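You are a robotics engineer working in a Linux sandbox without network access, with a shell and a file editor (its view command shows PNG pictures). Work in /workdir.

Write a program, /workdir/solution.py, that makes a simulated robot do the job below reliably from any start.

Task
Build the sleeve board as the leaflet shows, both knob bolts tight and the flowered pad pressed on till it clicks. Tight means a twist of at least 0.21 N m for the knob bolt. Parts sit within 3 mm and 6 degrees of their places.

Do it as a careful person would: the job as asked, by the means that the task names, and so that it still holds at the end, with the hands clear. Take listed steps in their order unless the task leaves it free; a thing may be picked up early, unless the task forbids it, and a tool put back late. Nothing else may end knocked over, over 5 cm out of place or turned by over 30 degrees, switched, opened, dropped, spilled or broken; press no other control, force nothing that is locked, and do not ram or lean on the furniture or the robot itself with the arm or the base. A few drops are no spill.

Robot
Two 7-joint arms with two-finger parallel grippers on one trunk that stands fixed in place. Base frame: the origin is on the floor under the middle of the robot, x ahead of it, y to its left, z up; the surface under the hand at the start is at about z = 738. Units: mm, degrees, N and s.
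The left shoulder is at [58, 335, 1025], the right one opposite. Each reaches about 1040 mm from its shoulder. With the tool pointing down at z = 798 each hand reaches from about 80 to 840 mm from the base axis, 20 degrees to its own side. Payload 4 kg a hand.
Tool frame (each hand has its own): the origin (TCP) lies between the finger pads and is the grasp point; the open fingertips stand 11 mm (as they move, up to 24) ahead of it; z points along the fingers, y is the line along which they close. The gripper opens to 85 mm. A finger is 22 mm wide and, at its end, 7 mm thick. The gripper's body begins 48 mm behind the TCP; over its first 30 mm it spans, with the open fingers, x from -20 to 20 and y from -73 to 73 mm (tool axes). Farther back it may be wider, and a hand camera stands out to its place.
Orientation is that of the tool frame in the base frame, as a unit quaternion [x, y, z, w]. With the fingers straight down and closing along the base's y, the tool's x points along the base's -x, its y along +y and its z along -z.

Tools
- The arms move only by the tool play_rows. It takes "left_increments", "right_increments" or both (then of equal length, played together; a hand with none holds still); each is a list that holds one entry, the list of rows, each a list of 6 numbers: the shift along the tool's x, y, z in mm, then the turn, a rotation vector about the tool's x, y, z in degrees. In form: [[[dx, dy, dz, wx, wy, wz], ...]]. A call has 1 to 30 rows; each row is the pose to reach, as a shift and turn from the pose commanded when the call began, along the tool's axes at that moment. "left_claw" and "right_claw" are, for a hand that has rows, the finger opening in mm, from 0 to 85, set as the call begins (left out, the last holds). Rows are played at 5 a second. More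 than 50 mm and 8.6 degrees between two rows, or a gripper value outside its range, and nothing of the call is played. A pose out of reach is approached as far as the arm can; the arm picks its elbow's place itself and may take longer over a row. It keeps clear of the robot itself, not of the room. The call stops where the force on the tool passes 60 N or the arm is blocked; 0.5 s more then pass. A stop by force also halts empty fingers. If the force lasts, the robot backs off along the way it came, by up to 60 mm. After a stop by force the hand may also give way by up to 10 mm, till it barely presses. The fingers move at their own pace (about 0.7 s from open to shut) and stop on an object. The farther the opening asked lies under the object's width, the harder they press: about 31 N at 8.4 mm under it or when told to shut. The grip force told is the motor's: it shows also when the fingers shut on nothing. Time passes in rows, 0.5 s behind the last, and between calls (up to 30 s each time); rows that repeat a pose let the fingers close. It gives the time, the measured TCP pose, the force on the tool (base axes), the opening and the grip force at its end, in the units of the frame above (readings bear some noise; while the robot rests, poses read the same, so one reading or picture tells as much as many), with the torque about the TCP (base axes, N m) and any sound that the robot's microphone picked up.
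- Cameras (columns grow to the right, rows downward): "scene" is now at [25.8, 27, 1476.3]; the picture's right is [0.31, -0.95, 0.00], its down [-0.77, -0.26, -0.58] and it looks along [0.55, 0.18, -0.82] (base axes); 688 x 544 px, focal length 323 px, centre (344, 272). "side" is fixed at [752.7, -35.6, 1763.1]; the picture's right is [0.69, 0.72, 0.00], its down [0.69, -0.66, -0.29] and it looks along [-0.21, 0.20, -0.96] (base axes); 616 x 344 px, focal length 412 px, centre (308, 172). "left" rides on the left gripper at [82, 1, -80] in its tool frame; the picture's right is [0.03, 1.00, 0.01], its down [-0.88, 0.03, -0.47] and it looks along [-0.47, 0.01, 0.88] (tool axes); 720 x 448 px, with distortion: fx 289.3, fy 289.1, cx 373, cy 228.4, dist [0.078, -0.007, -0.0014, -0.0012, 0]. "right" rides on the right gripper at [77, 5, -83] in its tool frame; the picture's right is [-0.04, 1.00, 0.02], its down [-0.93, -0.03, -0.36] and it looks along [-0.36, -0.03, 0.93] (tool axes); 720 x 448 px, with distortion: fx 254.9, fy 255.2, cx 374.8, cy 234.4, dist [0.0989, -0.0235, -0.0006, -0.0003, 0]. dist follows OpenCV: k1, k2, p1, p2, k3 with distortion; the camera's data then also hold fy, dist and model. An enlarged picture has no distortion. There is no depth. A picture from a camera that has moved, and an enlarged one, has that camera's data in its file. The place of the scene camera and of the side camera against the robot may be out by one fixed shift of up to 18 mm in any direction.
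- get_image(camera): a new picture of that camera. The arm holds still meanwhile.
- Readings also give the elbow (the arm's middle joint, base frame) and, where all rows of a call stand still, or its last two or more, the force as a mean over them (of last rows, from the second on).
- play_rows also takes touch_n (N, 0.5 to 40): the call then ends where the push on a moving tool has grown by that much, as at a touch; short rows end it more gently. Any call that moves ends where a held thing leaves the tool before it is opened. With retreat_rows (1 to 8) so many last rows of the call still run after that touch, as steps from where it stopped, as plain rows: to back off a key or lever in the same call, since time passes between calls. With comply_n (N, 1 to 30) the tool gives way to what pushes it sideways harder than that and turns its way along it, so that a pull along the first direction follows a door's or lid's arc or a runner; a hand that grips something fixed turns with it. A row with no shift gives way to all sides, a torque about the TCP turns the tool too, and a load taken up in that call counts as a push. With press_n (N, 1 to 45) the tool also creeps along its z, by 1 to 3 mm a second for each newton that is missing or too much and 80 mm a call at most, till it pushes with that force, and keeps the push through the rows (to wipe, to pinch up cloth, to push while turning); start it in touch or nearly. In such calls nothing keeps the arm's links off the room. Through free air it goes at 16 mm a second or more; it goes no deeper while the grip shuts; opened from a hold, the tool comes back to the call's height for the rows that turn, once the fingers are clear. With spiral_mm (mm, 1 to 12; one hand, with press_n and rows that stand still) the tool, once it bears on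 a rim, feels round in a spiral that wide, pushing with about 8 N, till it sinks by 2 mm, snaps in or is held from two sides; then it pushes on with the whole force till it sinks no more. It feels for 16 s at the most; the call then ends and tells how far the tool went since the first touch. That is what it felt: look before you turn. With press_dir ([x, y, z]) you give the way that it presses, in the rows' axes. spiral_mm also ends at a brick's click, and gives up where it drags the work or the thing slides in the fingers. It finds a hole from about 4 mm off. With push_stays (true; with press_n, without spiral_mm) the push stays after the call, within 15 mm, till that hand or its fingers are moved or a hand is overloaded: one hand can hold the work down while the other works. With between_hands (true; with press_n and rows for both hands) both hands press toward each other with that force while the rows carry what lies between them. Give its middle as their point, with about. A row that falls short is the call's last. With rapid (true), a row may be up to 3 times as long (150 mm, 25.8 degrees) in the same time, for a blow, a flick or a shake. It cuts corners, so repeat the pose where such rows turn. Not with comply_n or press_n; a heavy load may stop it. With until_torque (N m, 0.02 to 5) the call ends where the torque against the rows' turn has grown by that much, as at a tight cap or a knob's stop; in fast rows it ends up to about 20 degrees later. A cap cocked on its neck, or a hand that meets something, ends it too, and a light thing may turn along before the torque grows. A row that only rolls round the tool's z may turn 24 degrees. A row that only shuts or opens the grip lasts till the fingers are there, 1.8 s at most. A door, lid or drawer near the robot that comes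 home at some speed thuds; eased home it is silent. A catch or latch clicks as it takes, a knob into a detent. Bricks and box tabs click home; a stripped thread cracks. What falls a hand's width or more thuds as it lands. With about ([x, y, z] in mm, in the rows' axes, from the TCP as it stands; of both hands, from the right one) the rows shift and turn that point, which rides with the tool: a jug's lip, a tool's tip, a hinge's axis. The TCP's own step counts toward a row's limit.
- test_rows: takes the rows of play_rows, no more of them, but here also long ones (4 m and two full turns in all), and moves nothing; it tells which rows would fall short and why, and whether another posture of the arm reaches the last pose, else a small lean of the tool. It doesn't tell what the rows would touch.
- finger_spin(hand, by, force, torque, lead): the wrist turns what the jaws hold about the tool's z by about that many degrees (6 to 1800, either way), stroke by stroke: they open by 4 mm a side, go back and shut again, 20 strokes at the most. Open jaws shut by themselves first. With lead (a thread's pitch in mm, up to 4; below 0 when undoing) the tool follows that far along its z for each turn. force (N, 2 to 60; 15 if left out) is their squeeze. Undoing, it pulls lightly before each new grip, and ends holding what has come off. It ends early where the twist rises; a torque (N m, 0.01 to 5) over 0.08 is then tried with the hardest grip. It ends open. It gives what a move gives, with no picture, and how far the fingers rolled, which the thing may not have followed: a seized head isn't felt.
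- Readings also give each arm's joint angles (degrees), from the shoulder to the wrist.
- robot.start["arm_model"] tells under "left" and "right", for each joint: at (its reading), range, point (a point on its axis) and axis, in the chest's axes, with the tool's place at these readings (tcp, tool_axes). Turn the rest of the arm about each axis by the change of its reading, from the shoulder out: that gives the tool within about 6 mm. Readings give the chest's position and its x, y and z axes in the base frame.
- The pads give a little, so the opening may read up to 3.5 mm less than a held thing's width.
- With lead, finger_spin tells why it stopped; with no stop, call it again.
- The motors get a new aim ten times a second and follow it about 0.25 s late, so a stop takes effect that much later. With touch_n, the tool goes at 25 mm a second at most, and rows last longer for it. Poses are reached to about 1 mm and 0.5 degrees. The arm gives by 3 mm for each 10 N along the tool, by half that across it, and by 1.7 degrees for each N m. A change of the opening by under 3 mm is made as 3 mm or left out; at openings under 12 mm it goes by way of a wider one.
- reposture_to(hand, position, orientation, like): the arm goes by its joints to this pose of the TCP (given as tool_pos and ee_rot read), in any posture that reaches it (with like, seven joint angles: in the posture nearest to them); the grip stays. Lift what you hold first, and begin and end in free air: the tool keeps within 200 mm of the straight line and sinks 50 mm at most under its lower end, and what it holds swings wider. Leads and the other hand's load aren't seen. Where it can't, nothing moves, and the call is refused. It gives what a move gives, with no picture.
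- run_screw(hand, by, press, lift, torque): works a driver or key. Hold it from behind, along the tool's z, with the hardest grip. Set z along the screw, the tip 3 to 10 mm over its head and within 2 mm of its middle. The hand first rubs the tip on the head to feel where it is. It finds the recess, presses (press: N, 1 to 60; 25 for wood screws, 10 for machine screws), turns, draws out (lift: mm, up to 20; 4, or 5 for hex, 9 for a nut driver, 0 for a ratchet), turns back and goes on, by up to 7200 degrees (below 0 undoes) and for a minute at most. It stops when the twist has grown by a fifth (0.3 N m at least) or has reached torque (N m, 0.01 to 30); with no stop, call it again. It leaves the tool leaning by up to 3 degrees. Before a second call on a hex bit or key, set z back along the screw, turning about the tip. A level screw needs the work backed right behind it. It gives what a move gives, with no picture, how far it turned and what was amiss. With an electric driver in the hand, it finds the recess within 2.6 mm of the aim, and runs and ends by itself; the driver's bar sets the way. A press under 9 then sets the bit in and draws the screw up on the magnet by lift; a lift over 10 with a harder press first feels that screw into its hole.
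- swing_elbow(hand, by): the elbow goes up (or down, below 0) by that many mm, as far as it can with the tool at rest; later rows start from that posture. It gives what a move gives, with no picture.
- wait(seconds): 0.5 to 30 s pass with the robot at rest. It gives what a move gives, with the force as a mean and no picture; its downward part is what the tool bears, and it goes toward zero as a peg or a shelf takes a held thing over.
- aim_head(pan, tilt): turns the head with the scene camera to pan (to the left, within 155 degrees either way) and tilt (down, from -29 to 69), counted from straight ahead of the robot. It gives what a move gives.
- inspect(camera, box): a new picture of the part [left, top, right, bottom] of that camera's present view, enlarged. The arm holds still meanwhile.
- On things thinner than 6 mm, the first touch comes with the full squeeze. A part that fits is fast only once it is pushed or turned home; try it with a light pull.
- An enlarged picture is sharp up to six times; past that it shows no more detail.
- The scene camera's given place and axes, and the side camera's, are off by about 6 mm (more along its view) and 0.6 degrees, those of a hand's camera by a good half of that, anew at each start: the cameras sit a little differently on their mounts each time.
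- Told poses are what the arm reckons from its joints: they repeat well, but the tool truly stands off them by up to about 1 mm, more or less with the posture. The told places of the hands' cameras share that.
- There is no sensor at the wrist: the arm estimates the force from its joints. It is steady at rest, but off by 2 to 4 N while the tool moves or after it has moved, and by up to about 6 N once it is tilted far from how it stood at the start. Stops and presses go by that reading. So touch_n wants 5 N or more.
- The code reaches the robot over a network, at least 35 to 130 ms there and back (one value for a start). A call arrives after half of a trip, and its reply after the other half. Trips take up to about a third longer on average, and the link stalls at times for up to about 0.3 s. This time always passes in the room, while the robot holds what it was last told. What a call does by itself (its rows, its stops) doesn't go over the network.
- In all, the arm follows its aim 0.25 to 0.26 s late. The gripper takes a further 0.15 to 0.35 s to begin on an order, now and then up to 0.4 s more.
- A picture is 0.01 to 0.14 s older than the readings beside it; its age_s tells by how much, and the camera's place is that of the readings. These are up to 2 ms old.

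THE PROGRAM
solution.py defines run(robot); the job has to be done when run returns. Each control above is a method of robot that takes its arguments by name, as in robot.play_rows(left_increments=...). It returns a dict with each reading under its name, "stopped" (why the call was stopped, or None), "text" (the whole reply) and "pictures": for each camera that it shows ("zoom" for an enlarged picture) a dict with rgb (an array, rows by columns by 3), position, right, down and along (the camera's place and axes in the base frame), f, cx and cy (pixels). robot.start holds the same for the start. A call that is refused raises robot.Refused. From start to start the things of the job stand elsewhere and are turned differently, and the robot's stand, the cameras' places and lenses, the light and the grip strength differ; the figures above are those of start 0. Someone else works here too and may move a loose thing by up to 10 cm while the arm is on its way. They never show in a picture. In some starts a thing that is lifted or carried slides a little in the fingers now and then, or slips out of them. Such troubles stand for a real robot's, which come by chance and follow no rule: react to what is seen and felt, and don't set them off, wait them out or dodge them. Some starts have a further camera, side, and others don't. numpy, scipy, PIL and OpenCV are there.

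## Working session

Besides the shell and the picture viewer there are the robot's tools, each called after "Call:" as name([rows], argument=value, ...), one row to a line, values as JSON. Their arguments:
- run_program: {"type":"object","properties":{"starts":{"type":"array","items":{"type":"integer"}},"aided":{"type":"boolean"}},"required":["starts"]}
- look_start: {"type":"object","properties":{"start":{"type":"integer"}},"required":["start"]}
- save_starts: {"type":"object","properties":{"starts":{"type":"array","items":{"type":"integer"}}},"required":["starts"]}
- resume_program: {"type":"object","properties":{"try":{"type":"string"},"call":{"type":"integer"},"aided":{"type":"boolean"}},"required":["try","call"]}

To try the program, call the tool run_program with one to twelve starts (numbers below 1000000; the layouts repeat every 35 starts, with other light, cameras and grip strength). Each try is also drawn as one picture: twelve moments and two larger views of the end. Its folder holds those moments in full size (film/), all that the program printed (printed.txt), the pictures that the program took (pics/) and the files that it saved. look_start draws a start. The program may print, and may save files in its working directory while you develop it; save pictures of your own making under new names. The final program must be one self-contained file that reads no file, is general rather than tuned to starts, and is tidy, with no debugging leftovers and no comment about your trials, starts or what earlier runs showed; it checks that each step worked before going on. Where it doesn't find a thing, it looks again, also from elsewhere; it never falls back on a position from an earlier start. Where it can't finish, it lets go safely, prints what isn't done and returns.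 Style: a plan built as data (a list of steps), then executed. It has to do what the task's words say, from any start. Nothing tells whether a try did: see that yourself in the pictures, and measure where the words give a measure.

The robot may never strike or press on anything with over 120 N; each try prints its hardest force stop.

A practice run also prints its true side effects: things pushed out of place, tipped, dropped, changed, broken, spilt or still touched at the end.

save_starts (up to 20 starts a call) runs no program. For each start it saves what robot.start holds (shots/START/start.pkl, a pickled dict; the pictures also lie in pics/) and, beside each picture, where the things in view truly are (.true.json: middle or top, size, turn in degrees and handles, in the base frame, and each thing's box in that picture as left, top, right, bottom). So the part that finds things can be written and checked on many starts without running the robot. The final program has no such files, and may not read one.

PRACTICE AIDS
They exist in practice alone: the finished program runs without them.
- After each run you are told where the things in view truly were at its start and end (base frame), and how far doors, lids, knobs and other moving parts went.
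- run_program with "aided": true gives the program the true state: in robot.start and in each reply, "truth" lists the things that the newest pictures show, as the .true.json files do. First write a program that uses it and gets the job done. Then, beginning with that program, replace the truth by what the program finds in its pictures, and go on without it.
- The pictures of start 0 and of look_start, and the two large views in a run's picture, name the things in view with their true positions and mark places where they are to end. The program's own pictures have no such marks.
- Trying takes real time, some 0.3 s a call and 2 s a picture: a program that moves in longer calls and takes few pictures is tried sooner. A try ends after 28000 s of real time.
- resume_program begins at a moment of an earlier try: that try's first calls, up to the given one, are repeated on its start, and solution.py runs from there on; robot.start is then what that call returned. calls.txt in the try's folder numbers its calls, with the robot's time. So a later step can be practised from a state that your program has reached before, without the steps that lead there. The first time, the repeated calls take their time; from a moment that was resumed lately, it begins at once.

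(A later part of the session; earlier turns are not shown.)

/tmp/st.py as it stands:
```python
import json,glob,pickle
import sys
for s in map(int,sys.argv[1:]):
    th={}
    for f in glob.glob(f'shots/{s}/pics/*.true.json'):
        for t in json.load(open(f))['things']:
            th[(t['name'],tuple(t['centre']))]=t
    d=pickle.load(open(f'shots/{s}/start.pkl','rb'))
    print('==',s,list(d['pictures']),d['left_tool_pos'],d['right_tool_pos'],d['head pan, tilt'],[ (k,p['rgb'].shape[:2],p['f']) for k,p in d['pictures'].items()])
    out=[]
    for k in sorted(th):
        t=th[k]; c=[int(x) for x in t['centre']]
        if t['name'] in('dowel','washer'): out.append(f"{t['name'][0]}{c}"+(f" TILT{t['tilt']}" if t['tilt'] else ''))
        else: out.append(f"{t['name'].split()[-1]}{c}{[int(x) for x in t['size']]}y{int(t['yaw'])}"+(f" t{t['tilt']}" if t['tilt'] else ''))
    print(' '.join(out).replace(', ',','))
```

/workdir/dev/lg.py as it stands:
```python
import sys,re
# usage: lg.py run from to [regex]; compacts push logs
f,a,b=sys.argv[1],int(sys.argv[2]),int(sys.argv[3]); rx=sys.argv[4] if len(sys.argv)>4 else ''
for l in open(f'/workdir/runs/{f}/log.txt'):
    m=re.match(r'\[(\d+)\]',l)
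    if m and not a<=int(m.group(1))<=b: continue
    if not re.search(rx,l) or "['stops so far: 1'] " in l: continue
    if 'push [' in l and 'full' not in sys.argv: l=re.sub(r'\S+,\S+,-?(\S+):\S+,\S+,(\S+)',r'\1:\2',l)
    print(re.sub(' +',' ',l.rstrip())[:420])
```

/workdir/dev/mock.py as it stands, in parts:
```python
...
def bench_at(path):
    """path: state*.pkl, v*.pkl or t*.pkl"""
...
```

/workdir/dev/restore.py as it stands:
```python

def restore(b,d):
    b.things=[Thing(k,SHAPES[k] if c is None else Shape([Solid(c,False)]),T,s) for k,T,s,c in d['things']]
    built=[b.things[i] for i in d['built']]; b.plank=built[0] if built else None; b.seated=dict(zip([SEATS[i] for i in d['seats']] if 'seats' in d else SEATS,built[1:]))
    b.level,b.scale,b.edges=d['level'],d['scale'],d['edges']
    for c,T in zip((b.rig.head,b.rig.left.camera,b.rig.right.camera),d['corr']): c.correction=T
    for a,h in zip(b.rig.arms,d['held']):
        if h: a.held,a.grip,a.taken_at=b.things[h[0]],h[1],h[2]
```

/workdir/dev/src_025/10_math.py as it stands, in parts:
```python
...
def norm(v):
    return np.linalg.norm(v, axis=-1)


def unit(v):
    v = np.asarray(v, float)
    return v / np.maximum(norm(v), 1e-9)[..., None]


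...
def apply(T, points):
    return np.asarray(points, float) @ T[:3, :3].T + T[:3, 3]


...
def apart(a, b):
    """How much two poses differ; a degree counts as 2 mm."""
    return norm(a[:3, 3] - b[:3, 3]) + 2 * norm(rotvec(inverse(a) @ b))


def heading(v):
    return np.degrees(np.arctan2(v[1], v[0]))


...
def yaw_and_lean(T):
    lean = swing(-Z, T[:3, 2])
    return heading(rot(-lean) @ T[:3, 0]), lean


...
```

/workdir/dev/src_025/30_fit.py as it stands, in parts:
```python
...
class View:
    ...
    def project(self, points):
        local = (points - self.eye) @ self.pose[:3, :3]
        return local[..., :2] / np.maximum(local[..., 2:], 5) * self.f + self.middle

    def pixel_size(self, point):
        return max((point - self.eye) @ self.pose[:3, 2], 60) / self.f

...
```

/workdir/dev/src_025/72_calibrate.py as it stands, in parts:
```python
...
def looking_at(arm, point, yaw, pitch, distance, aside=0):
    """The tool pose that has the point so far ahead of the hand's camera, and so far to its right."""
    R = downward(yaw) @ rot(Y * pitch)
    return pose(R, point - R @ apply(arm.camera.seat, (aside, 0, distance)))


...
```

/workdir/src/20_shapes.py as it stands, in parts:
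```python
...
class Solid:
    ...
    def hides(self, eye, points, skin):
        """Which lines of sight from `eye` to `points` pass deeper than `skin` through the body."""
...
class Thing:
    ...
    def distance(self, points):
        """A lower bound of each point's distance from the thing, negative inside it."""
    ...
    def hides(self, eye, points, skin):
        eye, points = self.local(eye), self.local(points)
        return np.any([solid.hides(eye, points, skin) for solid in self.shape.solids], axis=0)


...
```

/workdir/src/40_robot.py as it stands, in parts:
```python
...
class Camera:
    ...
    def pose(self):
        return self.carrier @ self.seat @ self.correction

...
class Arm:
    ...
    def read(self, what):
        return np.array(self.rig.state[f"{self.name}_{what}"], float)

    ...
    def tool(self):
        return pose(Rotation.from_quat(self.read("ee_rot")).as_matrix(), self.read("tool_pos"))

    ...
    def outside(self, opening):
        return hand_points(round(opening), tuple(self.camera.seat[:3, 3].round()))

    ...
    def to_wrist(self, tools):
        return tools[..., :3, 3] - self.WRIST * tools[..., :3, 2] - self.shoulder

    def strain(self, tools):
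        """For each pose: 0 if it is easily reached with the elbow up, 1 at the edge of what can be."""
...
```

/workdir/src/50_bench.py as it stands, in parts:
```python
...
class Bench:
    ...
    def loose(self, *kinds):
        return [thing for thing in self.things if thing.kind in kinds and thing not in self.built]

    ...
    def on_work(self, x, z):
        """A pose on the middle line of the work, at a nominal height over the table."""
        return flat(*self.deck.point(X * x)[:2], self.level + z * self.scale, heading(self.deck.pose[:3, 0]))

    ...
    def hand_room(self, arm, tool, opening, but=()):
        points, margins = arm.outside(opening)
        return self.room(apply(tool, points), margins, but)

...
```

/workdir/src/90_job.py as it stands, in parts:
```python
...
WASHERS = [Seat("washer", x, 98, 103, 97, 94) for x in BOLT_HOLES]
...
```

```bash
cd /workdir && cat src/90_job.py; cat dev/trace.py dev/mock.py dev/st.py dev/mk.sh
```

```text
# ---------------------------------------------------------------- fitting the parts

@dataclass(frozen=True)
class Seat:
    """A part's place along the work, and the heights of its origin on its way in."""
    kind: str
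    x: float
    mouth: float        # it first meets the work
    caught: float       # it has found its way in
    release: float      # from here on it may be let go
    home: float


LOWER_DOWELS = [Seat("dowel", x, 18, 15.8, 12, 4) for x in DOWEL_HOLES]
RISER = Seat("riser", 0, 44, 35, 20, 18)
UPPER_DOWELS = [Seat("dowel", x, 78, 75.5, 71, 51.5) for x in DOWEL_HOLES]
BOARD = Seat("board", 0, 92, 87, 80, 78)
WASHERS = [Seat("washer", x, 98, 103, 97, 94) for x in BOLT_HOLES]
BOLTS = [Seat("bolt", x, 97, 55, 18, 7) for x in BOLT_HOLES]
PAD = Seat("pad", 0, 102, 100, 98, 94)
SEATS = [*LOWER_DOWELS, RISER, *UPPER_DOWELS, BOARD, *WASHERS, *BOLTS, PAD]

SETTING_FORCE = {"dowel": 18, "riser": 16, "board": 16, "washer": 5, "bolt": 9, "pad": 12}     # N
PRESSING = {"dowel": ((0, 0, DOWEL_H), 50), "riser": ((77.5, 0, RISER_H), 30), "board": ((90, 0, BOARD_H), 45)}
AIMS = [np.zeros(3), *(0.9 * towards(angle) for angle in (90, 210, 330))]     # off the seat, push by push
TIGHT = 0.4     # N m


def goals_for(bench, seat):
    goal = bench.on_work(seat.x, seat.release)
    return lambda thing_pose: spun(goal, thing_pose) if SHAPES[seat.kind].is_round else [goal]


def lay_aside(bench, thing, limit=np.inf):
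    """Moves the thing to a place on the table from which it is easily fitted, if there is one."""
    seat = next(seat for seat in SEATS if seat.kind == thing.kind and seat not in bench.seated)
    goals = stopover(bench, thing, goals_for(bench, seat), limit)
    if goals:
        transfer = pick(bench, thing, goals, makeshift=True)
        set_down(bench, transfer.arm, transfer.goal @ inverse(transfer.arm.grip))


def in_the_way(bench, thing, seat):
    """The small parts that rest on the thing or stand where it is to go."""
    lifted = [(thing.at(shifted(thing.pose, Z * z)), -0.5) for z in range(6, 50, 10)]
    lowered = [(thing.at(bench.on_work(seat.x, seat.home + z)), 5) for z in range(0, 50, 10)]
    return [other for other in bench.loose(*CYLINDERS) if other is not thing and any(
        ghost.distance(other.point(other.shape.cloud)).min() < margin for ghost, margin in lifted + lowered)]


def fetch(bench, seat):
    """Takes up the handiest part for a seat, after clearing its way."""
    goals = goals_for(bench, seat)

    def effort(thing):
        transfer = best_transfer(bench, thing, goals)
        return transfer.cost if transfer else 20

    def rank(thing):
        on_work = bench.plank.distance(some_points(thing)).min() < 5
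        return min(effort(thing), 6) + 4 * len(in_the_way(bench, thing, seat)) - 3 * on_work

    if not bench.loose(seat.kind):
        raise Trouble(f"no {seat.kind} is to be seen")
    thing = min(bench.loose(seat.kind), key=rank)
    for other in in_the_way(bench, thing, seat):
        lay_aside(bench, other)
    cost = effort(thing)
    if cost > 2.6:
        lay_aside(bench, thing, cost - 1)
    return pick(bench, thing, goals)


def try_entering(bench, arm, seat, widening):
    """Lines the held part up over its seat and feels for the way in; True if it has found it."""
    def tool_at(z, off):
        target = shifted(bench.on_work(seat.x, z), off)
        return (spun(target, part.pose)[0] if part.shape.is_round else target) @ inverse(arm.grip)

    def height():
        return (part.pose[2, 3] - bench.level) / bench.scale

    part, force, off = arm.held, SETTING_FORCE[seat.kind], np.zeros(3)
    middle = np.mean({"riser": DOWEL_HOLES, "board": DOWEL_HOLES, "pad": STUDS}.get(seat.kind, 0))
    for gap in (8, 2.5):
        measure_grip(bench, arm, bench.on_work(seat.x + middle, seat.mouth)[:3, 3])
        if seat in BOLTS:     # its tip goes into the washer and draws that over the hole
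            off = (bench.seated[WASHERS[BOLTS.index(seat)]].pose - bench.on_work(seat.x, 0))[:3, 3] * (1, 1, 0)
        lower(arm, tool_at(seat.mouth + gap, off))
    point = apply(arm.grip, X * middle)
    if seat in BOLTS:
        arm.centre_on(tool_at(height(), off), point=point)
        push(arm, height() - seat.mouth + 2, force)
    for aim in AIMS:
        arm.centre_on(tool_at(height(), widening * aim), point=point)
        start = height()
        if start - push(arm, (start - seat.release + 2) * bench.scale, force) / bench.scale < seat.caught:
            return True
        arm.rise(1.5)
    arm.rise(seat.mouth + 10 - height(), 4)
    return False


def bring(bench, seat):
    """Fetches a part and sets it into its seat, where it is not there yet, and sees that it stays."""
    if seat not in bench.seated:
        transfer = fetch(bench, seat)
        arm, part = transfer.arm, transfer.arm.held
        above = shifted(transfer.goal, Z * (seat.mouth - seat.release + 22)) @ inverse(arm.grip)
        bench.travel(arm, arm.within_reach(above))
        watch_from_aside(bench, bench.rig.other(arm), part.centre * (1, 1, 0) + Z * (part.pose[2, 3] - 15))
        bench.rig.sounds.clear()
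        try:
            if not any(try_entering(bench, arm, seat, widening) for widening in (1, -1.3, 1.8, -2.2)):
                raise Trouble(f"the {seat.kind} does not go in")
        except Trouble:
            if arm.held:     # one that slipped out just here may well have dropped into its seat
                raise
        let_go(arm)
        bench.seated[seat] = part
    confirm_seated(bench, seat)


def press_down(bench, seat, local, force):
    """Presses a seated part towards home; returns how far above that it stayed, by touch."""
    return press(bench, bench.seated[seat], local, bench.on_work(0, seat.home + local[2])[2, 3], force)


def mark_home(bench, seat):
    part = bench.seated[seat]
    T = bench.on_work(seat.x, 0) if part.shape.is_round else part.pose
    part.pose = flat(*T[:2, 3], bench.level + seat.home * bench.scale, heading(T[:3, 0]))


def press_in(bench, seat):
    bring(bench, seat)
    if not -4 < press_down(bench, seat, *PRESSING[seat.kind]) < 1.2:
        raise Trouble(f"the {seat.kind} has not gone home")
    mark_home(bench, seat)


def snap_on(bench, seat):
    """Presses the pad on over each stud; it has to click and to lie flat."""
    def clicked():
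        return any(word in sound for sound in bench.rig.sounds for word in ("snap", "click"))

    bring(bench, seat)
    gaps = [press_down(bench, seat, (x, 0, PAD_H), 30 if clicked() else 48) for x in (np.mean(STUDS), *STUDS)]
    if not clicked() or max(gaps[1:]) > 1.5:
        raise Trouble("the pad has not clicked on")
    mark_home(bench, seat)


# ---------------------------------------------------------------- tightening the bolts

def steadying(bench, arm, board):
    """The cost and the pose for a hand to hold the board's free end, clear of the hand on the knobs."""
    angles = list(itertools.product((225, 250, 305), (0, 180), spread(45, 15)))
    tools = np.array([board.pose @ pinch(np.array([x, 0, 8]) * board.scale, yaw, pitch, 0, 10, 48)
                      for x, yaw, pitch in angles])
    best = np.inf, None
    for tool, strain in zip(tools, arm.strain(pose(p=Z * 20) @ tools)):
        points = apply(tool, arm.outside(70)[0])
        leeway = min(norm((points - board.point((x, 0, 0)))[:, :2]).min() for x in BOLT_HOLES)
        cost = strain + max(0, 175 - leeway) / 40 + angle_between(tool[:3, 2], -Z) / 200
        if leeway > 130 and cost < best[0] and bench.hand_room(arm, tool, 70, [board]) > 8:
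            best = cost, tool
    return best


def hold_work(bench):
    """Grips the board with one hand, so that the work cannot turn along; returns the other hand."""
    def cost(arm):
        knobs = max(fingertips_on(bench, bench.rig.other(arm), bench.seated[seat], KNOB, 29, 5, [0])[0] for seat in BOLTS)
        return knobs + steadying(bench, arm, board)[0] - 3 * arm.side * board.pose[1, 0]

    board = bench.seated[BOARD]
    helper = min(bench.rig.arms, key=cost)
    if np.isinf(cost(helper)):
        raise Trouble("the hands do not reach the knobs and the board")
    bench.rest(bench.rig.other(helper))
    grip = inverse(board.pose) @ steadying(bench, helper, board)[1]
    bench.travel(helper, helper.within_reach(shifted(board.pose @ grip, Z * 40)), 70)
    follow_work(bench, views_of(bench, some_points(board), 20))
    if lower(helper, board.pose @ grip):
        raise Trouble("the fingers met something on their way to the board")
    helper.centre_on(board.pose @ grip, 0.5)
    helper.set_fingers(0)
    if helper.opening < 30:
        raise Trouble("the fingers missed the board")
    return bench.rig.other(helper)


def screw_down(bench, arm, seat):
    """Turns a knob till the twist has reached TIGHT and the knob is seen to bear on its washer."""
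    def on_knob():
        tool = fingertips_on(bench, arm, bolt, KNOB, 29, 5, [0])[1]
        if tool is None:
            raise Trouble("the hand does not reach the knob")
        return tool

    def spin(by, torque):
        return bench.rig.call("finger_spin", hand=arm.name, by=by, force=25, torque=torque, lead=1.0)["stopped"] or ""

    bolt, tight = bench.seated[seat], False
    for _ in range(9):
        bench.travel(arm, arm.within_reach(shifted(on_knob(), Z * 30)), 50)
        measure_seated(bench, seat)
        if tight and bolt.pose[2, 3] < bench.on_work(0, seat.home + 1.5)[2, 3]:
            return
        tool = on_knob()
        if lower(arm, tool):
            raise Trouble("the fingers met something on their way to the knob")
        arm.centre_on(tool)
        tight = "torque asked" in spin(1800, TIGHT)
        if tight:
            spin(60, 1.25 * TIGHT)
        arm.rise(30)
    raise Trouble("the bolt does not get tight")


def tighten(bench, *seats):
    arm = hold_work(bench)
    for seat in seats:
        screw_down(bench, arm, seat)
    let_go(bench.rig.other(arm))


# ---------------------------------------------------------------- the plan

def clear_hands(bench):
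    """Puts back what is held, lets go of the work and takes both hands to the sides."""
    for arm in bench.rig.arms:
        if not arm.held and apart(arm.tool, arm.watch) > 10:
            let_go(arm)
    for arm in sorted(bench.rig.arms, key=lambda arm: bool(arm.held)):
        if arm.held:
            set_down(bench, arm, arm.taken_at)
        bench.rest(arm)


def recover(bench):
    """After a mishap: frees the hands and sees anew where everything is."""
    clear_hands(bench)
    if bench.plank:
        survey(bench)
    for seat, part in list(bench.seated.items()):
        uncovered = bench.room(part.point([Z * (part.shape.high[2] + 1)]), but=[part]) > 0
        if seat.kind in ("dowel", "washer") and uncovered:
            confirm_seated(bench, seat)


@dataclass(eq=False)
class Step:
    text: str
    action: callable
    seats: tuple = ()


PLAN = [
    Step("measure the table and the cameras", get_bearings),
    Step("find the parts", survey),
    Step("press the first dowel into the plank", press_in, (LOWER_DOWELS[0],)),
    Step("press the second dowel into the plank", press_in, (LOWER_DOWELS[1],)),
    Step("set the riser on the dowels", press_in, (RISER,)),
    Step("press the first dowel into the riser", press_in, (UPPER_DOWELS[0],)),
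    Step("press the second dowel into the riser", press_in, (UPPER_DOWELS[1],)),
    Step("set the board on the dowels", press_in, (BOARD,)),
    Step("lay the first washer on its hole", bring, (WASHERS[0],)),
    Step("lay the second washer on its hole", bring, (WASHERS[1],)),
    Step("put the first knob bolt in", bring, (BOLTS[0],)),
    Step("put the second knob bolt in", bring, (BOLTS[1],)),
    Step("tighten both knob bolts", tighten, tuple(BOLTS)),
    Step("press the pad on till it clicks", snap_on, (PAD,)),
    Step("take the hands clear", clear_hands),
]
TRIES = 7       # for each step
MISHAPS = (Trouble, ArithmeticError, LookupError, RuntimeError, ValueError, cv2.error)


def execute(bench, plan):
    """Carries the steps out in their order; returns those that are not done."""
    done, failures, upset = set(), dict.fromkeys(plan, 0), False
    while True:
        done = {step for step in done if all(seat in bench.seated for seat in step.seats)}
        pending = [step for step in plan if step not in done]
        if not pending or failures[pending[0]] >= TRIES:
            return pending
        step = pending[0]
        try:
            if upset:
                recover(bench)
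            upset = False
            step.action(bench, *step.seats)
            done.add(step)
        except MISHAPS as mishap:
            print(f"{step.text}: {mishap}")
            failures[step] += 1
            upset = True


def run(robot):
    bench = Bench(Rig(robot))
    pending = execute(bench, PLAN)
    if pending:
        bench.plank, bench.seated = None, {}
        pending = pending[:-1] + execute(bench, PLAN[-1:])
    print("Not done: " + "; ".join(step.text for step in pending) if pending else "The sleeve board is built.")

# ---- dev tracing
import pickle,time,sys,traceback
np.set_printoptions(precision=2,suppress=True,linewidth=250)
class DEV: n=0; rig=None; truth={}; log=None; bench=None; pics=0; keep=True
_LOG=open('log.txt','w')
def P(*a): print('[%d]'%DEV.n,*a,flush=True,file=_LOG)
def show(t): return '%s%s y%.1f t%.1f'%(t.kind,t.centre.round(1),heading(t.pose[:3,2 if t.lies else 0]),t.tilt)
def pack(v): return dict(rgb=cv2.imencode('.png',v.rgb)[1],f=v.f,cx=v.middle[0]+.5,cy=v.middle[1]+.5,position=v.told[:3,3],right=v.told[:3,0],down=v.told[:3,1],along=v.told[:3,2],pose=v.pose,slack=v.slack,hands=[(h.pose,[s.corners for s in h.shape.solids]) for h in v.hands])
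def state(b,**k): return dict(**k,rig={k:v for k,v in b.rig.state.items() if k!='pictures'},seats=[SEATS.index(s) for s in b.seated],things=[(t.kind,t.pose,t.scale,t.shape.solids[0].corners if t.kind=='leaflet' else None) for t in b.things],built=[b.things.index(t) for t in b.built],level=b.level,scale=b.scale,edges=b.edges,corr=[c.correction for c in (b.rig.head,b.rig.left.camera,b.rig.right.camera)],held=[(b.things.index(a.held),a.grip,a.taken_at,a.opening) if a.held else None for a in b.rig.arms])
def true_of(t):
    c=[x for x in DEV.truth if KINDS.get(x['name'])==t.kind]
    if not c: return ''
    x=min(c,key=lambda x:norm(x['centre']-t.centre)); return ' true%s y%d t%d'%([int(a) for a in x['centre']],x['yaw'],x['tilt'])
def wrapf(name,owner=None):
    def deco(w):
        if owner is None and name not in globals(): return
        f=getattr(owner,name) if owner else globals()[name]
        g=lambda *a,**k:w(f,*a,**k)
        if owner: setattr(owner,name,g)
        else: globals()[name]=g
    return deco
@wrapf('call',Rig)
def _(f,self,control,**k):
    DEV.n+=1; DEV.rig=self; r=f(self,control,**k)
    if 'truth' in r: DEV.truth=r['truth']
    if control=='inspect': DEV.pics+=1
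    if control not in('inspect','get_image'):
        ex=[l for l in r['text'].split('\n') if l and not l.startswith(('left_','right_','chest','head pan','clock','left joints','right joints','stops so far')) and 'mean' not in l]
        if ex: P('  !',control,ex)
        if DEV.log is not None:
            a,p0=DEV.log[0]; DEV.log.append('%.1f,%.1f,%.1f:%.0f,%.0f,%.0f'%(*(a.tool[:3,3]-p0),*a.force))
    return r
@wrapf('__init__',Bench)
def _(f,self,rig): f(self,rig); DEV.bench=self; pickle.dump(dict(rig.robot.start),open('start.pkl','wb'))
@wrapf('travel',Bench)
def _(f,b,arm,goal,*a):
    if not b.way_to(arm,goal,max(arm.opening,*a,0)): P('NOWAY',arm.name); pickle.dump(state(b,goal=goal,arm=arm.name),open('way%04d.pkl'%DEV.n,'wb'))
    return f(b,arm,goal,*a)
@wrapf('__init__',Trouble)
def _(f,self,*a): f(self,*a); P('TROUBLE',*a,'|',*[x.name for x in traceback.extract_stack()[4:-2] if x.name[0] not in '_<' and x.name not in('run','execute','g')],*[round(a.opening,1) for a in DEV.rig.arms]); pickle.dump(state(DEV.bench),open('t%04d.pkl'%DEV.n,'wb'))
@wrapf('push')
def _(f,arm,*a,**k):
    DEV.log=[(arm,arm.tool[:3,3])]; F=arm.force
    try: return f(arm,*a,**k)
    finally: P('  push',np.array(a),F,' '.join(DEV.log[1:])); DEV.log=None
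@wrapf('take_stock')
def _(f,b,views,*a):
    pickle.dump(([pack(v) for v in views],state(b)),open('stock%04d.pkl'%DEV.n,'wb')); k=len(b.things)
    r=f(b,views,*a); P('stock',*map(show,b.things[k:]),'| lacking',lacking(b),'hints',np.array(r).round().tolist()); return r
@wrapf('__iter__',RodSearch)
def _(f,self):
    for t,s in f(self): P('   rod %.2f'%s,show(t)); yield t,s
@wrapf('views_of')
def _(f,b,*a):
    vs=f(b,*a)
    if DEV.keep: pickle.dump(([pack(v) for v in vs],state(b),DEV.truth),open('v%04d.pkl'%DEV.n,'wb'))
    return vs
@wrapf('match')
def _(f,thing,views,others=()):
    r=f(thing,views,others); who=sys._getframe(2).f_code.co_name
    who=sys._getframe(3).f_code.co_name if who=='borne_out' else who*(who=='calibrate_hand')
    if who in('examine','measure_grip','measure_seated') and thing.kind!='plank' or who=='calibrate_hand' and len(views)>1:
        P(' ',who,show(thing),true_of(thing),'m%.2f'%r,*['%.2f'%f(thing,[v],others) for v in views],*(['s%.4f z%.1f'%(thing.scale,thing.pose[2,3])] if who[0]=='c' else []))
        ims=[]
        for v in views:
            im=v.rgb.copy()
            for t in {thing,*(DEV.bench.built if DEV.bench else [])}:
                for a,b in v.project(v.contour(t,others)[0]): im[int(round(b)),int(round(a))]=(0,255,0) if t is thing else (0,200,255)
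            ims.append(np.pad(im[:544,:,::-1],((0,max(0,544-im.shape[0])),(0,0),(0,0))))
        if ims: cv2.imwrite('f%04d_%s.jpg'%(DEV.n,thing.kind),np.hstack(ims),[cv2.IMWRITE_JPEG_QUALITY,92])
    return r
@wrapf('measure_grip')
def _(f,bench,arm,*a):
    g=arm.grip.copy(); p=bench.plank.pose.copy()
    try: return f(bench,arm,*a)
    finally: P('   grip change',arm.grip[:3,3]-g[:3,3],rotvec(arm.grip@inverse(g)),'plank',bench.plank.pose[:3,3]-p[:3,3],'open',arm.opening)
@wrapf('measure_seated')
def _(f,*a):
    r=f(*a); p=a[0].seated[a[1]]; P('   seated',r,apply(inverse(a[0].on_work(a[1].x,a[1].home)),p.pose[:3,3])); return r
@wrapf('press')
def _(f,*a):
    r=f(*a); P('   pressed %.1f'%r); return r
@wrapf('pick')
def _(f,bench,thing,*a,**k):
    t=f(bench,thing,*a,**k); P('picked',thing.kind,t.arm.name,'cost %.1f lean %.0f open %.1f of %.1f'%(t.cost,norm(yaw_and_lean(t.grasp.tool)[1]),t.arm.opening,t.grasp.width),'F',t.arm.read('gripper_force'),k or ''); return t
if 'PLAN' in globals():
    def traced(i,step,f):
        def g(b,*a):
            P('STEP',i,step.text,'cpu %.0f'%time.process_time()); pickle.dump(state(b),open('state%04d_%02d.pkl'%(DEV.n,i),'wb'))
            try: return f(b,*a)
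            except Trouble: raise
            except Exception: P('CRASH',traceback.format_exc()); raise
        return g
    @wrapf('recover')
    def _(f,b):
        P('RECOVER')
        try: return f(b)
        except Trouble: raise
        except Exception: P('CRASH',traceback.format_exc()); raise
    @wrapf('run')
    def _(f,robot):
        try: f(robot)
        except Exception as e: print('CRASH',repr(e)); P('CRASH',traceback.format_exc())
        P('END cpu %.0f pics %d'%(time.process_time(),DEV.pics))
    for i,step in enumerate(PLAN): step.action=traced(i,step,step.action)
import sys,os; sys.path.insert(0,'/workdir/dev')
from off import *
import json
m=use(globals())
class Mock(Fake):
    def __init__(s,n):
        Fake.__init__(s,n); s.st={k:v for k,v in s.start.items() if k!='pictures'}; s.st.update(stopped=None,text=''); s.rig=Rig(Fake(n)); s.rig.state=s.st
    def cam(s,c): return s.rig.head if c=='scene' else getattr(s.rig,c).camera
    def get_image(s,camera,box=None):
        c=s.cam(camera); T=c.pose; k=c.size[0]/(box[2]-box[0]) if box else 1; o=box[:2] if box else (0,0)
        return {**s.st,'pictures':{'zoom' if box else camera:dict(rgb=np.full((int(c.size[1]),int(c.size[0]),3),99,np.uint8),position=T[:3,3],right=T[:3,0],down=T[:3,1],along=T[:3,2],f=c.f*k,cx=(c.middle[0]-o[0])*k,cy=(c.middle[1]-o[1])*k)}}
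    inspect=get_image
    def put(s,a,T,q):
        s.st={**s.st,a.name+'_tool_pos':T[:3,3],a.name+'_ee_rot':Rotation.from_matrix(T[:3,:3]).as_quat(),a.name+'_joint angles':a.joints if q is None else q,a.name+'_elbow':a.shoulder+a.to_wrist(T)*.55+Z*200}; s.rig.state=s.st
    def play_rows(s,**k):
        json.dumps(k)
        for a in s.rig.arms:
            if a.name+'_increments' in k:
                Ts=[a.tool@pose(rot(r[3:]),r[:3]) for r in k[a.name+'_increments'][0]]; s.put(a,Ts[-1],a.follow(Ts,a.joints))
                c=k.get(a.name+'_claw')
                if c is not None:
                    f=sys._getframe()
                    while f and c==0:
                        if f.f_code.co_name=='pick': c=f.f_locals['grasp'].width
                        if f.f_code.co_name=='hold_work': c=48
                        f=f.f_back
                    s.st[a.name+'_opening']=c; s.st[a.name+'_gripper_force']=30*(k[a.name+'_claw']==0)
        return {**s.st,'heard':'snap'}
    def reposture_to(s,hand,position,orientation,like): s.put(getattr(s.rig,hand),pose(Rotation.from_quat(orientation).as_matrix(),position),like); return s.st
    def finger_spin(s,**k): return {**s.st,'stopped':'torque asked'}

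exec(open('/workdir/dev/restore.py').read(),m.__dict__)
def bench_at(path):
    """path: state*.pkl, v*.pkl or t*.pkl"""
    path=sorted(glob.glob('/workdir/runs/'+path))[0]; d=pickle.load(open(path,'rb')); vs=[]
    if isinstance(d,tuple): vs=[unpack(m,x,inverse(told_pose(x))@x['pose']) for x in d[0]]; d=d[1]
    sp=os.path.dirname(path)+'/start.pkl'; n=int(path.split('start')[1].split('/')[0].split('_')[0])%35
    r=Mock(sp if os.path.exists(sp) else n); b=Bench(Rig(r))
    if 'rig' in d: r.st={**r.st,**d['rig']}; b.rig.state=r.rig.state=r.st
    m.restore(b,d); return b,vs,d
import sys,glob,cv2,numpy as np
k=float(sys.argv[2]); ims=[cv2.imread(sorted(glob.glob(f'/workdir/runs/{sys.argv[1]}/{p}*'))[0]) for p in sys.argv[3:]]
ims=[i[:np.nonzero(i.max((1,2))>12)[0].max()+1] for i in ims]
w=max(i.shape[1] for i in ims); cv2.imwrite('/tmp/o.png',cv2.resize(np.vstack([np.pad(i,((0,0),(0,w-i.shape[1]),(0,0))) for i in ims]),None,fx=k,fy=k,interpolation=cv2.INTER_AREA))
#!/bin/sh
# usage: mk.sh extra files...
cd /workdir; cat src/*.py "$@" > solution.py; python3 -c "import ast;ast.parse(open('solution.py').read())"
```

```bash
cd /workdir && python3 dev/lg.py 026_start119 660 770 | cut -c1-260; python3 dev/st.py 026_start119 0.8 f0706 f0708
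```

```text
[686] push [72.2 9. ] [-0.1 -1. 0.5] 1.3:1 2.2:1 4.8:1 5.7:1 7.0:1 8.5:1 13.1:1 17.2:1 20.9:1 25.1:0 29.1:1 32.5:0 37.5:1 41.1:-0 45.2:-1 49.4:0 52.8:0 56.7:0 60.9:-0 65.2:-0 69.0:0 72.2:0 71.9:0
[691] measure_seated bolt[501.5 151.3 792.7] y18.3 t0.4 m0.94 0.88 0.96 0.96
[691] seated True [-1.09 0.47 4.58]
[691] STEP 11 put the second knob bolt in cpu 145
[696] examine bolt[ 314.5 -160.5 740.7] y-125.1 t82.3 m0.66 0.50 0.83
[702] picked bolt left cost 2.3 lean 20 open 27.6 of 26.9 F 40.8
[706] measure_grip bolt[492.8 96.4 900. ] y12.1 t0.9 m0.81 0.81
[706] grip change [-1.5 -2.05 1.85] [134.51 -1.77 71.55] plank [0.06 0.09 0. ] open 27.6
[708] measure_grip bolt[490.6 95. 877.9] y23.7 t0.6 m0.81 0.81
[708] grip change [ 0.91 0.13 -0.82] [-10.26 0.52 -5.18] plank [ 0.08 -0.05 0. ] open 27.6
[721] push [4.5 9. ] [-1.1 -1.5 -0.5] 1.9:-0 2.4:3 2.4:7 2.4:11 2.4:4
[731] push [74.99 9. ] [-0.4 -1.8 2.9] 0.0:5 0.0:8 0.2:12 0.1:7
[736] push [74.92 9. ] [-0.7 -1.4 3.2] 0.0:7 0.1:10 0.1:14 0.1:7
[744] push [75.25 9. ] [-0.1 -0.6 3. ] 0.0:5 0.1:9 0.1:12 0.1:7
[755] push [74.83 9. ] [-1.9 -2.3 3.6] 0.0:7 0.1:10 0.2:14 0.0:7
[758] measure_grip bolt[491.4 95. 880.4] y23.6 t0.6 m0.85 0.85
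[758] grip change [-0.33 0.26 -1.48] [-0.11 0.84 0.05] plank [0.01 0.04 0. ] open 27.6
[760] measure_grip bolt[491. 95. 878.8] y23.8 t0.2 m0.87 0.87
[760] grip change [ 0.46 -0.17 0.02] [-0.15 -0.05 -0.01] plank [0.38 0.3 0. ] open 27.6
[770] push [4.99 9. ] [-0.4 -1.7 -0.4] 1.7:-0 2.2:3 2.2:7 2.4:10 2.3:3
```

View /tmp/o.png

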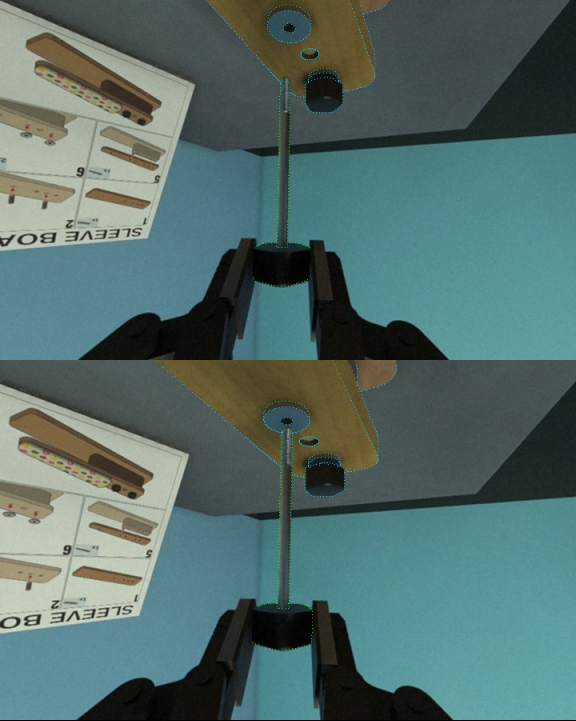

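```bash
cd /workdir && cat > /tmp/a.py <<'E'
from mock import *
b,vs,d=bench_at('026_start119/v0706.pkl')
rig=b.rig
for a in rig.arms: print(a.name,a.tool[:3,3],yaw_and_lean(a.tool),apart(a.tool,a.watch),a.read('elbow'))
print('plank',b.plank.pose[:3,3],heading(b.plank.pose[:3,0]))
part=rig.left.held
point=part.centre*(1,1,0)+Z*(part.pose[2,3]-15)
arm=rig.right; busy=rig.left; bench=b
body, sight = busy.body(), unit(point - busy.camera.pose[:3, 3])
tools = np.array([looking_at(arm, point, *view_from)
                  for view_from in itertools.product(range(0, 360, 15), (-40, -25, -10), (260, 330, 400))])
vf=list(itertools.product(range(0, 360, 15), (-40, -25, -10), (260, 330, 400)))
eyes = (tools @ arm.camera.seat)[:, :3, 3]
wrists = arm.to_wrist(tools) + arm.shoulder - busy.to_wrist(busy.tool) - busy.shoulder
costs = arm.strain(tools) + 2 * (unit(point - eyes) @ sight) ** 2 + norm(point - eyes) / 400
print(np.isfinite(costs).sum(), busy.to_wrist(busy.tool)+busy.shoulder)
costs[wrists[:, 1] * arm.side < 220] = np.inf
print(np.isfinite(costs).sum())
for i in costs.argsort()[:np.isfinite(costs).sum()]:
    hidden = [thing.hides(eyes[i], point[None], 1)[0] for thing in (body, *bench.loose("leaflet"))]
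    hand = apply(tools[i], arm.outside(85)[0][::5])
    print(vf[i],costs[i].round(2),hidden,body.distance(hand).min().round(),round(bench.hand_room(arm, tools[i], 85)))
E
cd dev && python3 /tmp/a.py 2>&1 | head -60 || true; cd /workdir; PYTHONPATH=dev python3 /tmp/a.py | head -60
```

```text
Traceback (most recent call last):
  File "/tmp/a.py", line 1, in <module>
    from mock import *
ModuleNotFoundError: No module named 'mock'Traceback (most recent call last):
  File "/tmp/a.py", line 1, in <module>
    from mock import *
  File "/workdir/dev/mock.py", line 4, in <module>
    m=use(globals())
  File "/workdir/dev/off.py", line 16, in use
    m=load(upto); g.update({k:v for k,v in m.__dict__.items() if not k.startswith('__')}); return m
  File "/workdir/dev/off.py", line 9, in load
    if f.split('/')[-1][:2]<=upto: exec(compile(open(f).read(),f,'exec'),m.__dict__)
                                   ~~~~^^^^^^^^^^^^^^^^^^^^^^^^^^^^^^^^^^^^^^^^^^^^^
  File "/workdir/src/10_math.py", line 11, in <module>
    import cv2
ModuleNotFoundError: No module named 'cv2'
```

```bash
cd /workdir; echo $PYTHONPATH; cat > dev/py <<'E'
#!/bin/sh
cd /workdir; PYTHONPATH=$PYTHONPATH:/workdir/dev exec python3 "$@"
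E
chmod +x dev/py; dev/py /tmp/a.py | head -60
```

```text
left [482.7  83.2 949.4] (np.float64(-125.37400926726686), array([ 50.98, -35.47,   0.  ])) 762.8250141554773 [ 247.1   78.1 1304.9]
right [ 280.4 -559.7 1080. ] (np.float64(-123.1798489132387), array([ 27.58, -18.25,   0.  ])) 1.081545161687904 [ 130.1 -406.1 1432.9]
plank [501.4  151.17 732.72] -99.88509042258097
78 [ 326.41 -141.42 1094.21]
1
(270, -40, 400) 2.42 [np.False_, np.False_] 20.0 60
```

```bash
cd /workdir && python3 dev/lg.py 026_start119 600 940 'washer|grip|seated|TROU' | cut -c1-200; grep -n "push" runs/026_start119/log.txt | sed -n '/\[721\]/,/\[755\]/p' | cut -c1-300; cat > /tmp/a.py <<'E'
from mock import *
ims=[]
for n in sorted(glob.glob('/workdir/runs/026_start119/v0[78]*.pkl'))[1:8:2]:
    b,vs,d=bench_at(n[14:])
    v=vs[0]; w=b.seated[WASHERS[1]]
    c=v.project(w.centre).astype(int); print(n,c,w.pose[:3,3]-b.on_work(60,94)[:3,3],v.pixel_size(w.centre),unit(w.centre-v.eye))
    ims.append(cv2.resize(np.clip(v.rgb[c[1]-35:c[1]+45,c[0]-40:c[0]+40,::-1]*1.8,0,255).astype(np.uint8),None,fx=4.5,fy=4.5,interpolation=cv2.INTER_CUBIC))
cv2.imwrite('/tmp/o.png',np.hstack(ims))
E
dev/py /tmp/a.py
```

```text
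[624] measure_seated washer[501. 151.6 821.1] y-0.1 t0.1 m0.92 0.89 0.94
[624] seated True [ 0.41 -0.06 0.08]
[626] measure_seated washer[491.3 96.6 821.2] y0.3 t0.0 m0.90 0.84 0.93
[626] seated True [0.64 0.18 0.18]
[645] measure_grip bolt[501.2 148.5 900.7] y23.6 t2.4 m0.73 0.84 0.71 0.68
[645] grip change [ 3.15 1.28 -4.1 ] [0.03 2.36 1.42] plank [ 0.56 -1.22 0. ] open 27.6
[649] measure_grip bolt[502. 150.3 879.6] y23.4 t0.5 m0.72 0.74 0.78 0.66
[649] grip change [-0.35 -0.17 -0.41] [-0.06 0.09 0.24] plank [-0.07 -0.06 0. ] open 27.6
[691] measure_seated bolt[501.5 151.3 792.7] y18.3 t0.4 m0.94 0.88 0.96 0.96
[691] seated True [-1.09 0.47 4.58]
[706] measure_grip bolt[492.8 96.4 900. ] y12.1 t0.9 m0.81 0.81
[706] grip change [-1.5 -2.05 1.85] [134.51 -1.77 71.55] plank [0.06 0.09 0. ] open 27.6
[708] measure_grip bolt[490.6 95. 877.9] y23.7 t0.6 m0.81 0.81
[708] grip change [ 0.91 0.13 -0.82] [-10.26 0.52 -5.18] plank [ 0.08 -0.05 0. ] open 27.6
[758] measure_grip bolt[491.4 95. 880.4] y23.6 t0.6 m0.85 0.85
[758] grip change [-0.33 0.26 -1.48] [-0.11 0.84 0.05] plank [0.01 0.04 0. ] open 27.6
[760] measure_grip bolt[491. 95. 878.8] y23.8 t0.2 m0.87 0.87
[760] grip change [ 0.46 -0.17 0.02] [-0.15 -0.05 -0.01] plank [0.38 0.3 0. ] open 27.6
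[811] measure_grip bolt[488.9 95.9 878.2] y23.6 t1.1 m0.84 0.84
[811] grip change [ 0.98 0.73 -1.63] [0.11 1.19 0.39] plank [-0.11 -0.05 0. ] open 27.6
[813] measure_grip bolt[491.4 96.2 879.5] y23.7 t0.5 m0.85 0.85
[813] grip change [ 0.61 0.19 -0.89] [ 0.04 0.57 -0. ] plank [-0.27 -0.08 0. ] open 27.6
[873] measure_grip bolt[492.8 94.7 877.1] y12.2 t1.3 m0.83 0.83
[873] grip change [-0.39 1.25 -0.77] [9.98 0.74 5.51] plank [-0.03 -0.18 0. ] open 27.6
[875] measure_grip bolt[491.1 96.4 879.1] y12.3 t0.2 m0.85 0.85
[875] grip change [-0.12 0.2 0.15] [-0.07 0.22 0.08] plank [-0.05 0.02 0. ] open 27.6
[932] TROUBLE the bolt does not go in | bring 27.6 42.0
[939] TROUBLE play_rows was refused: row 12 steps farther than a row can; nothing moved | recover clear_hands rest play call 42.0 42.0
155:[721]   push [4.5 9. ] [-1.1 -1.5 -0.5] -0.1,0.9,-1.9:-1,-1,-0 0.0,-0.2,-2.4:-1,-1,3 -0.1,-0.4,-2.4:-2,-1,7 -0.3,-0.2,-2.4:-2,-2,11 0.4,-0.2,-2.4:-2,-1,4
156:[731]   push [74.99  9.  ] [-0.4 -1.8  2.9] 0.0,-0.1,0.0:-1,-2,5 -0.1,-0.2,0.0:-2,-1,8 -0.1,-0.3,-0.2:-2,-1,12 0.0,-0.1,-0.1:-1,-1,7
157:[736]   push [74.92  9.  ] [-0.7 -1.4  3.2] 0.0,0.0,0.0:-1,-1,7 -0.1,-0.2,-0.1:-2,-1,10 -0.2,-0.3,-0.1:-2,-1,14 0.0,-0.1,-0.1:-1,-1,7
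158:[744]   push [75.25  9.  ] [-0.1 -0.6  3. ] 0.1,0.1,0.0:-1,-1,5 -0.3,-0.1,-0.1:-1,-1,9 -0.2,-0.2,-0.1:-2,-1,12 0.0,-0.1,-0.1:-1,-1,7
159:[755]   push [74.83  9.  ] [-1.9 -2.3  3.6] 0.5,0.3,0.0:-3,-2,7 0.4,0.2,-0.1:-2,-1,10 -0.1,0.1,-0.2:-2,-1,14 0.5,0.6,0.0:-0,-1,7
/workdir/runs/026_start119/v0708.pkl [357  73] [ 0.11 -0.62  0.18] 0.3918835112273235 [ 0.53  0.67 -0.52]
/workdir/runs/026_start119/v0760.pkl [360  71] [ 0.19 -0.69  0.18] 0.39217126628327054 [ 0.53  0.67 -0.52]
/workdir/runs/026_start119/v0813.pkl [361  75] [ 0.12 -0.21  0.18] 0.389995174770852 [ 0.53  0.68 -0.51]
/workdir/runs/026_start119/v0875.pkl [360  76] [ 0.17 -0.54  0.18] 0.3844799836619565 [ 0.54  0.69 -0.49]
```

View /tmp/o.png

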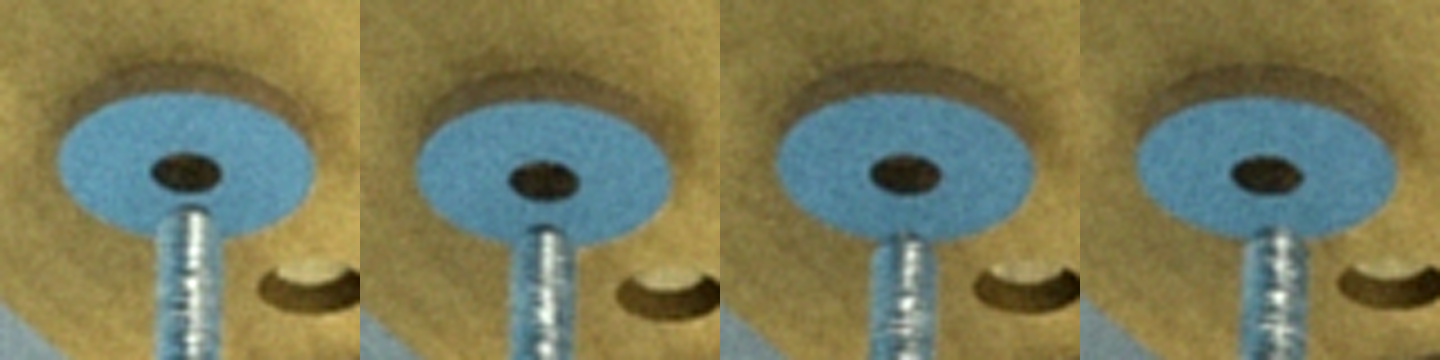

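```bash
cd /workdir && python3 dev/lg.py 026_start119 940 1300 'exam|seated|TROU|picked|stock|push' | cut -c1-210
```

```text
[941] TROUBLE play_rows was refused: row 12 steps farther than a row can; nothing moved | recover clear_hands rest play call 42.0 42.0
[943] TROUBLE play_rows was refused: row 14 steps farther than a row can; nothing moved | recover clear_hands rest play call 42.0 42.0
[945] TROUBLE play_rows was refused: row 13 steps farther than a row can; nothing moved | recover clear_hands rest play call 42.0 42.0
[968] stock stand[ 425.8 -258.1 752. ] y-100.3 t0.1 pad[376.8 1.5 741. ] y-96.1 t0.0 bolt[ 317.1 -159.6 742.4] y-126.7 t83.0 | lacking [] hints []
[973] measure_seated washer[464.5 -68.1 821.8] y-179.6 t0.0 m0.03 0.09 0.03 0.00
[973] seated False [ 0.55 -0.21 0.81]
[976] measure_seated washer[466. -67.1 823.7] y-179.6 t0.0 m0.04 0.06 0.04 0.02
[976] seated False [ 1.9 -1.3 2.69]
[976] TROUBLE the washer is not in its place | recover confirm_seated 85.0 85.0
[1000] stock stand[ 425.8 -258.1 752. ] y-100.4 t0.1 pad[376.8 1.5 741. ] y-96.1 t0.0 washer[489.4 94.6 820.9] y0.0 t0.0 bolt[ 317. -159.6 742.5] y-126.7 t82.7 | lacking [] hints []
[1004] examine washer[488.9 96.2 821.4] y-0.0 t0.1 m0.89 0.75 0.91 0.94
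[1008] TROUBLE the fingers missed the washer | bring fetch pick 0.0 85.0
[1031] stock stand[ 425.8 -258.1 752. ] y-100.3 t0.1 pad[376.8 1.5 741. ] y-96.1 t0.0 washer[495.6 93. 820.9] y0.0 t0.0 bolt[ 317. -159.6 742.5] y-126.7 t82.7 | lacking [] hints []
[1035] examine washer[495.2 94.4 821.3] y-0.0 t0.0 m0.88 0.76 0.89 0.93
[1040] TROUBLE the fingers missed the washer | bring fetch pick 0.0 85.0
[1063] stock stand[ 425.8 -258.1 752. ] y-100.3 t0.1 pad[376.8 1.5 741. ] y-96.1 t0.0 washer[494.8 93.2 820.9] y0.0 t0.0 bolt[ 317.1 -159.5 742.2] y-126.9 t82.7 | lacking [] hints []
[1067] examine washer[494.4 94.6 821.4] y-0.0 t0.1 m0.88 0.77 0.89 0.91
[1071] TROUBLE the fingers missed the washer | bring fetch pick 0.0 85.0
[1094] stock stand[ 425.8 -258. 752. ] y-100.3 t0.1 pad[376.8 1.5 741. ] y-96.1 t0.0 washer[492.9 94.5 820.9] y0.0 t0.0 bolt[ 316.9 -160. 742.4] y-127.2 t82.7 | lacking [] hints []
[1098] examine washer[492.7 95. 821.3] y-0.0 t0.1 m0.91 0.81 0.91 0.95
[1103] TROUBLE the fingers missed the washer | bring fetch pick 0.0 85.0
[1126] stock stand[ 425.8 -258.1 752. ] y-100.3 t0.1 pad[376.8 1.4 741. ] y-96.1 t0.0 washer[490.8 94.2 820.9] y0.0 t0.0 bolt[ 317. -159.6 742.5] y-126.7 t82.7 | lacking [] hints []
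[1130] examine washer[490.6 95.4 821.4] y-0.0 t0.0 m0.89 0.81 0.89 0.93
[1136] picked washer left cost 1.3 lean 0 open 21.6 of 22.2 F 41.0
[1149] push [5.3 5. ] [-0.7 0.4 0.8] 2.5:0 3.3:-0 5.5:1 5.2:1
[1154] measure_seated washer[465. -69.3 821.5] y-14.5 t0.0 m0.57 0.62 0.86 0.25
[1154] seated True [ 0.43 -0.82 0.49]
[1158] examine bolt[ 317.9 -160.2 740.5] y-127.9 t83.9 m0.62 0.47 0.78
[1164] picked bolt left cost 2.4 lean 20 open 27.1 of 26.9 F 41.1
[1178] push [3.91 9. ] [-1.5 -0.3 -0.9] 0.6:-1 2.0:-0 4.5:-1 4.2:-1
[1200] push [72.5 9. ] [-1.5 0. 0. ] 1.1:0 2.1:0 4.2:0 4.5:3 4.7:6 9.8:0 11.4:1 12.6:1 13.7:2 14.3:3 15.6:4 17.4:4 19.8:3 21.2:3 23.8:3 25.8:3 27.8:4 29.4:7 29.5:10 29.4:4
[1209] push [43.81 9. ] [-0.9 -1.3 3. ] 0.5:5 0.8:7 0.9:9 0.9:12 0.8:8
[1219] push [42.45 9. ] [-0.5 -0.2 4.5] 0.2:6 0.4:7 0.7:10 0.9:13 1.2:16 1.3:11
[1237] push [40.9 9. ] [-2.1 0.7 6.4] 0.1:8 0.4:10 5.0:8 6.1:8 8.4:6 9.3:6 12.5:4 13.9:6 14.1:8 15.0:13 16.1:15 17.0:17 16.6:10
[1242] measure_seated bolt[464.7 -65.3 791. ] y-15.4 t0.8 m0.09 0.06 0.19 0.03
[1242] seated False [ 0.28 -1.96 2.83]
[1245] measure_seated bolt[461.6 -69.3 790.5] y-21.1 t0.6 m0.09 0.10 0.16 0.03
[1245] seated False [-4.62 -0.2 2.33]
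[1245] TROUBLE the bolt is not in its place | bring confirm_seated 40.8 85.0
```

```bash
cd /workdir && for r in runs/025_* runs/026_start1{08,09,12,22,25}; do echo $r; grep -h "TROUBLE\|left the tool" $r/log.txt | cut -c1-170 | uniq -f1 | head -8; done; grep -h "TROUBLE" runs/026_start119/log.txt | head -3 | cut -c1-170; du -sh runs; df -h /workdir | tail -1
```

```text
runs/025_start105
runs/025_start106
[775] TROUBLE the pad is not where it was seen | snap_on bring fetch pick examine 70.0 58.0
runs/025_start107
[745] TROUBLE the pad is not in its place | snap_on bring confirm_seated 67.6 85.0
runs/025_start114
[513] TROUBLE the left arm finds no free way | bring fetch pick travel 85.0 43.1
runs/026_start108
[658] TROUBLE no hand can take the bolt as it lies | bring fetch lay_aside pick 44.1 60.5
[836]   ! play_rows ['stopped in row 3 (left hand): the held thing left the tool; the commanded pose is now the measured one']
runs/026_start109
[646] TROUBLE the fingers met something on their way to the knob | tighten screw_down 49.9 45.1
[730] TROUBLE no hand can take the pad as it lies | snap_on bring fetch lay_aside pick 62.9 59.3
[759] TROUBLE no hand can take the pad as it lies | snap_on bring fetch lay_aside pick 62.4 85.0
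[782] TROUBLE no hand can take the pad as it lies | snap_on bring fetch pick 85.0 85.0
[807] TROUBLE no hand can take the pad as it lies | snap_on bring fetch lay_aside pick 62.4 85.0
runs/026_start112
runs/026_start122
[360] TROUBLE the dowel is not where it was seen | press_in bring fetch pick examine 0.0 60.5
[405] TROUBLE the dowel is not where it was seen | press_in bring fetch pick examine 85.0 59.9
[451] TROUBLE the dowel is not where it was seen | press_in bring fetch pick examine 85.0 60.5
runs/026_start125
[315] TROUBLE no hand can take the dowel as it lies | press_in bring fetch pick 0.0 60.5
[349] TROUBLE no hand can take the dowel as it lies | press_in bring fetch pick 84.7 60.5
[539] TROUBLE the bolt is not where it was seen | bring fetch pick examine 85.0 60.4
[585] TROUBLE no hand can take the bolt as it lies | bring fetch pick 85.0 60.4
[932] TROUBLE the bolt does not go in | bring 27.6 42.0
3.9G	runs
/dev/vda        252G  5.7G   76G   7% /
```

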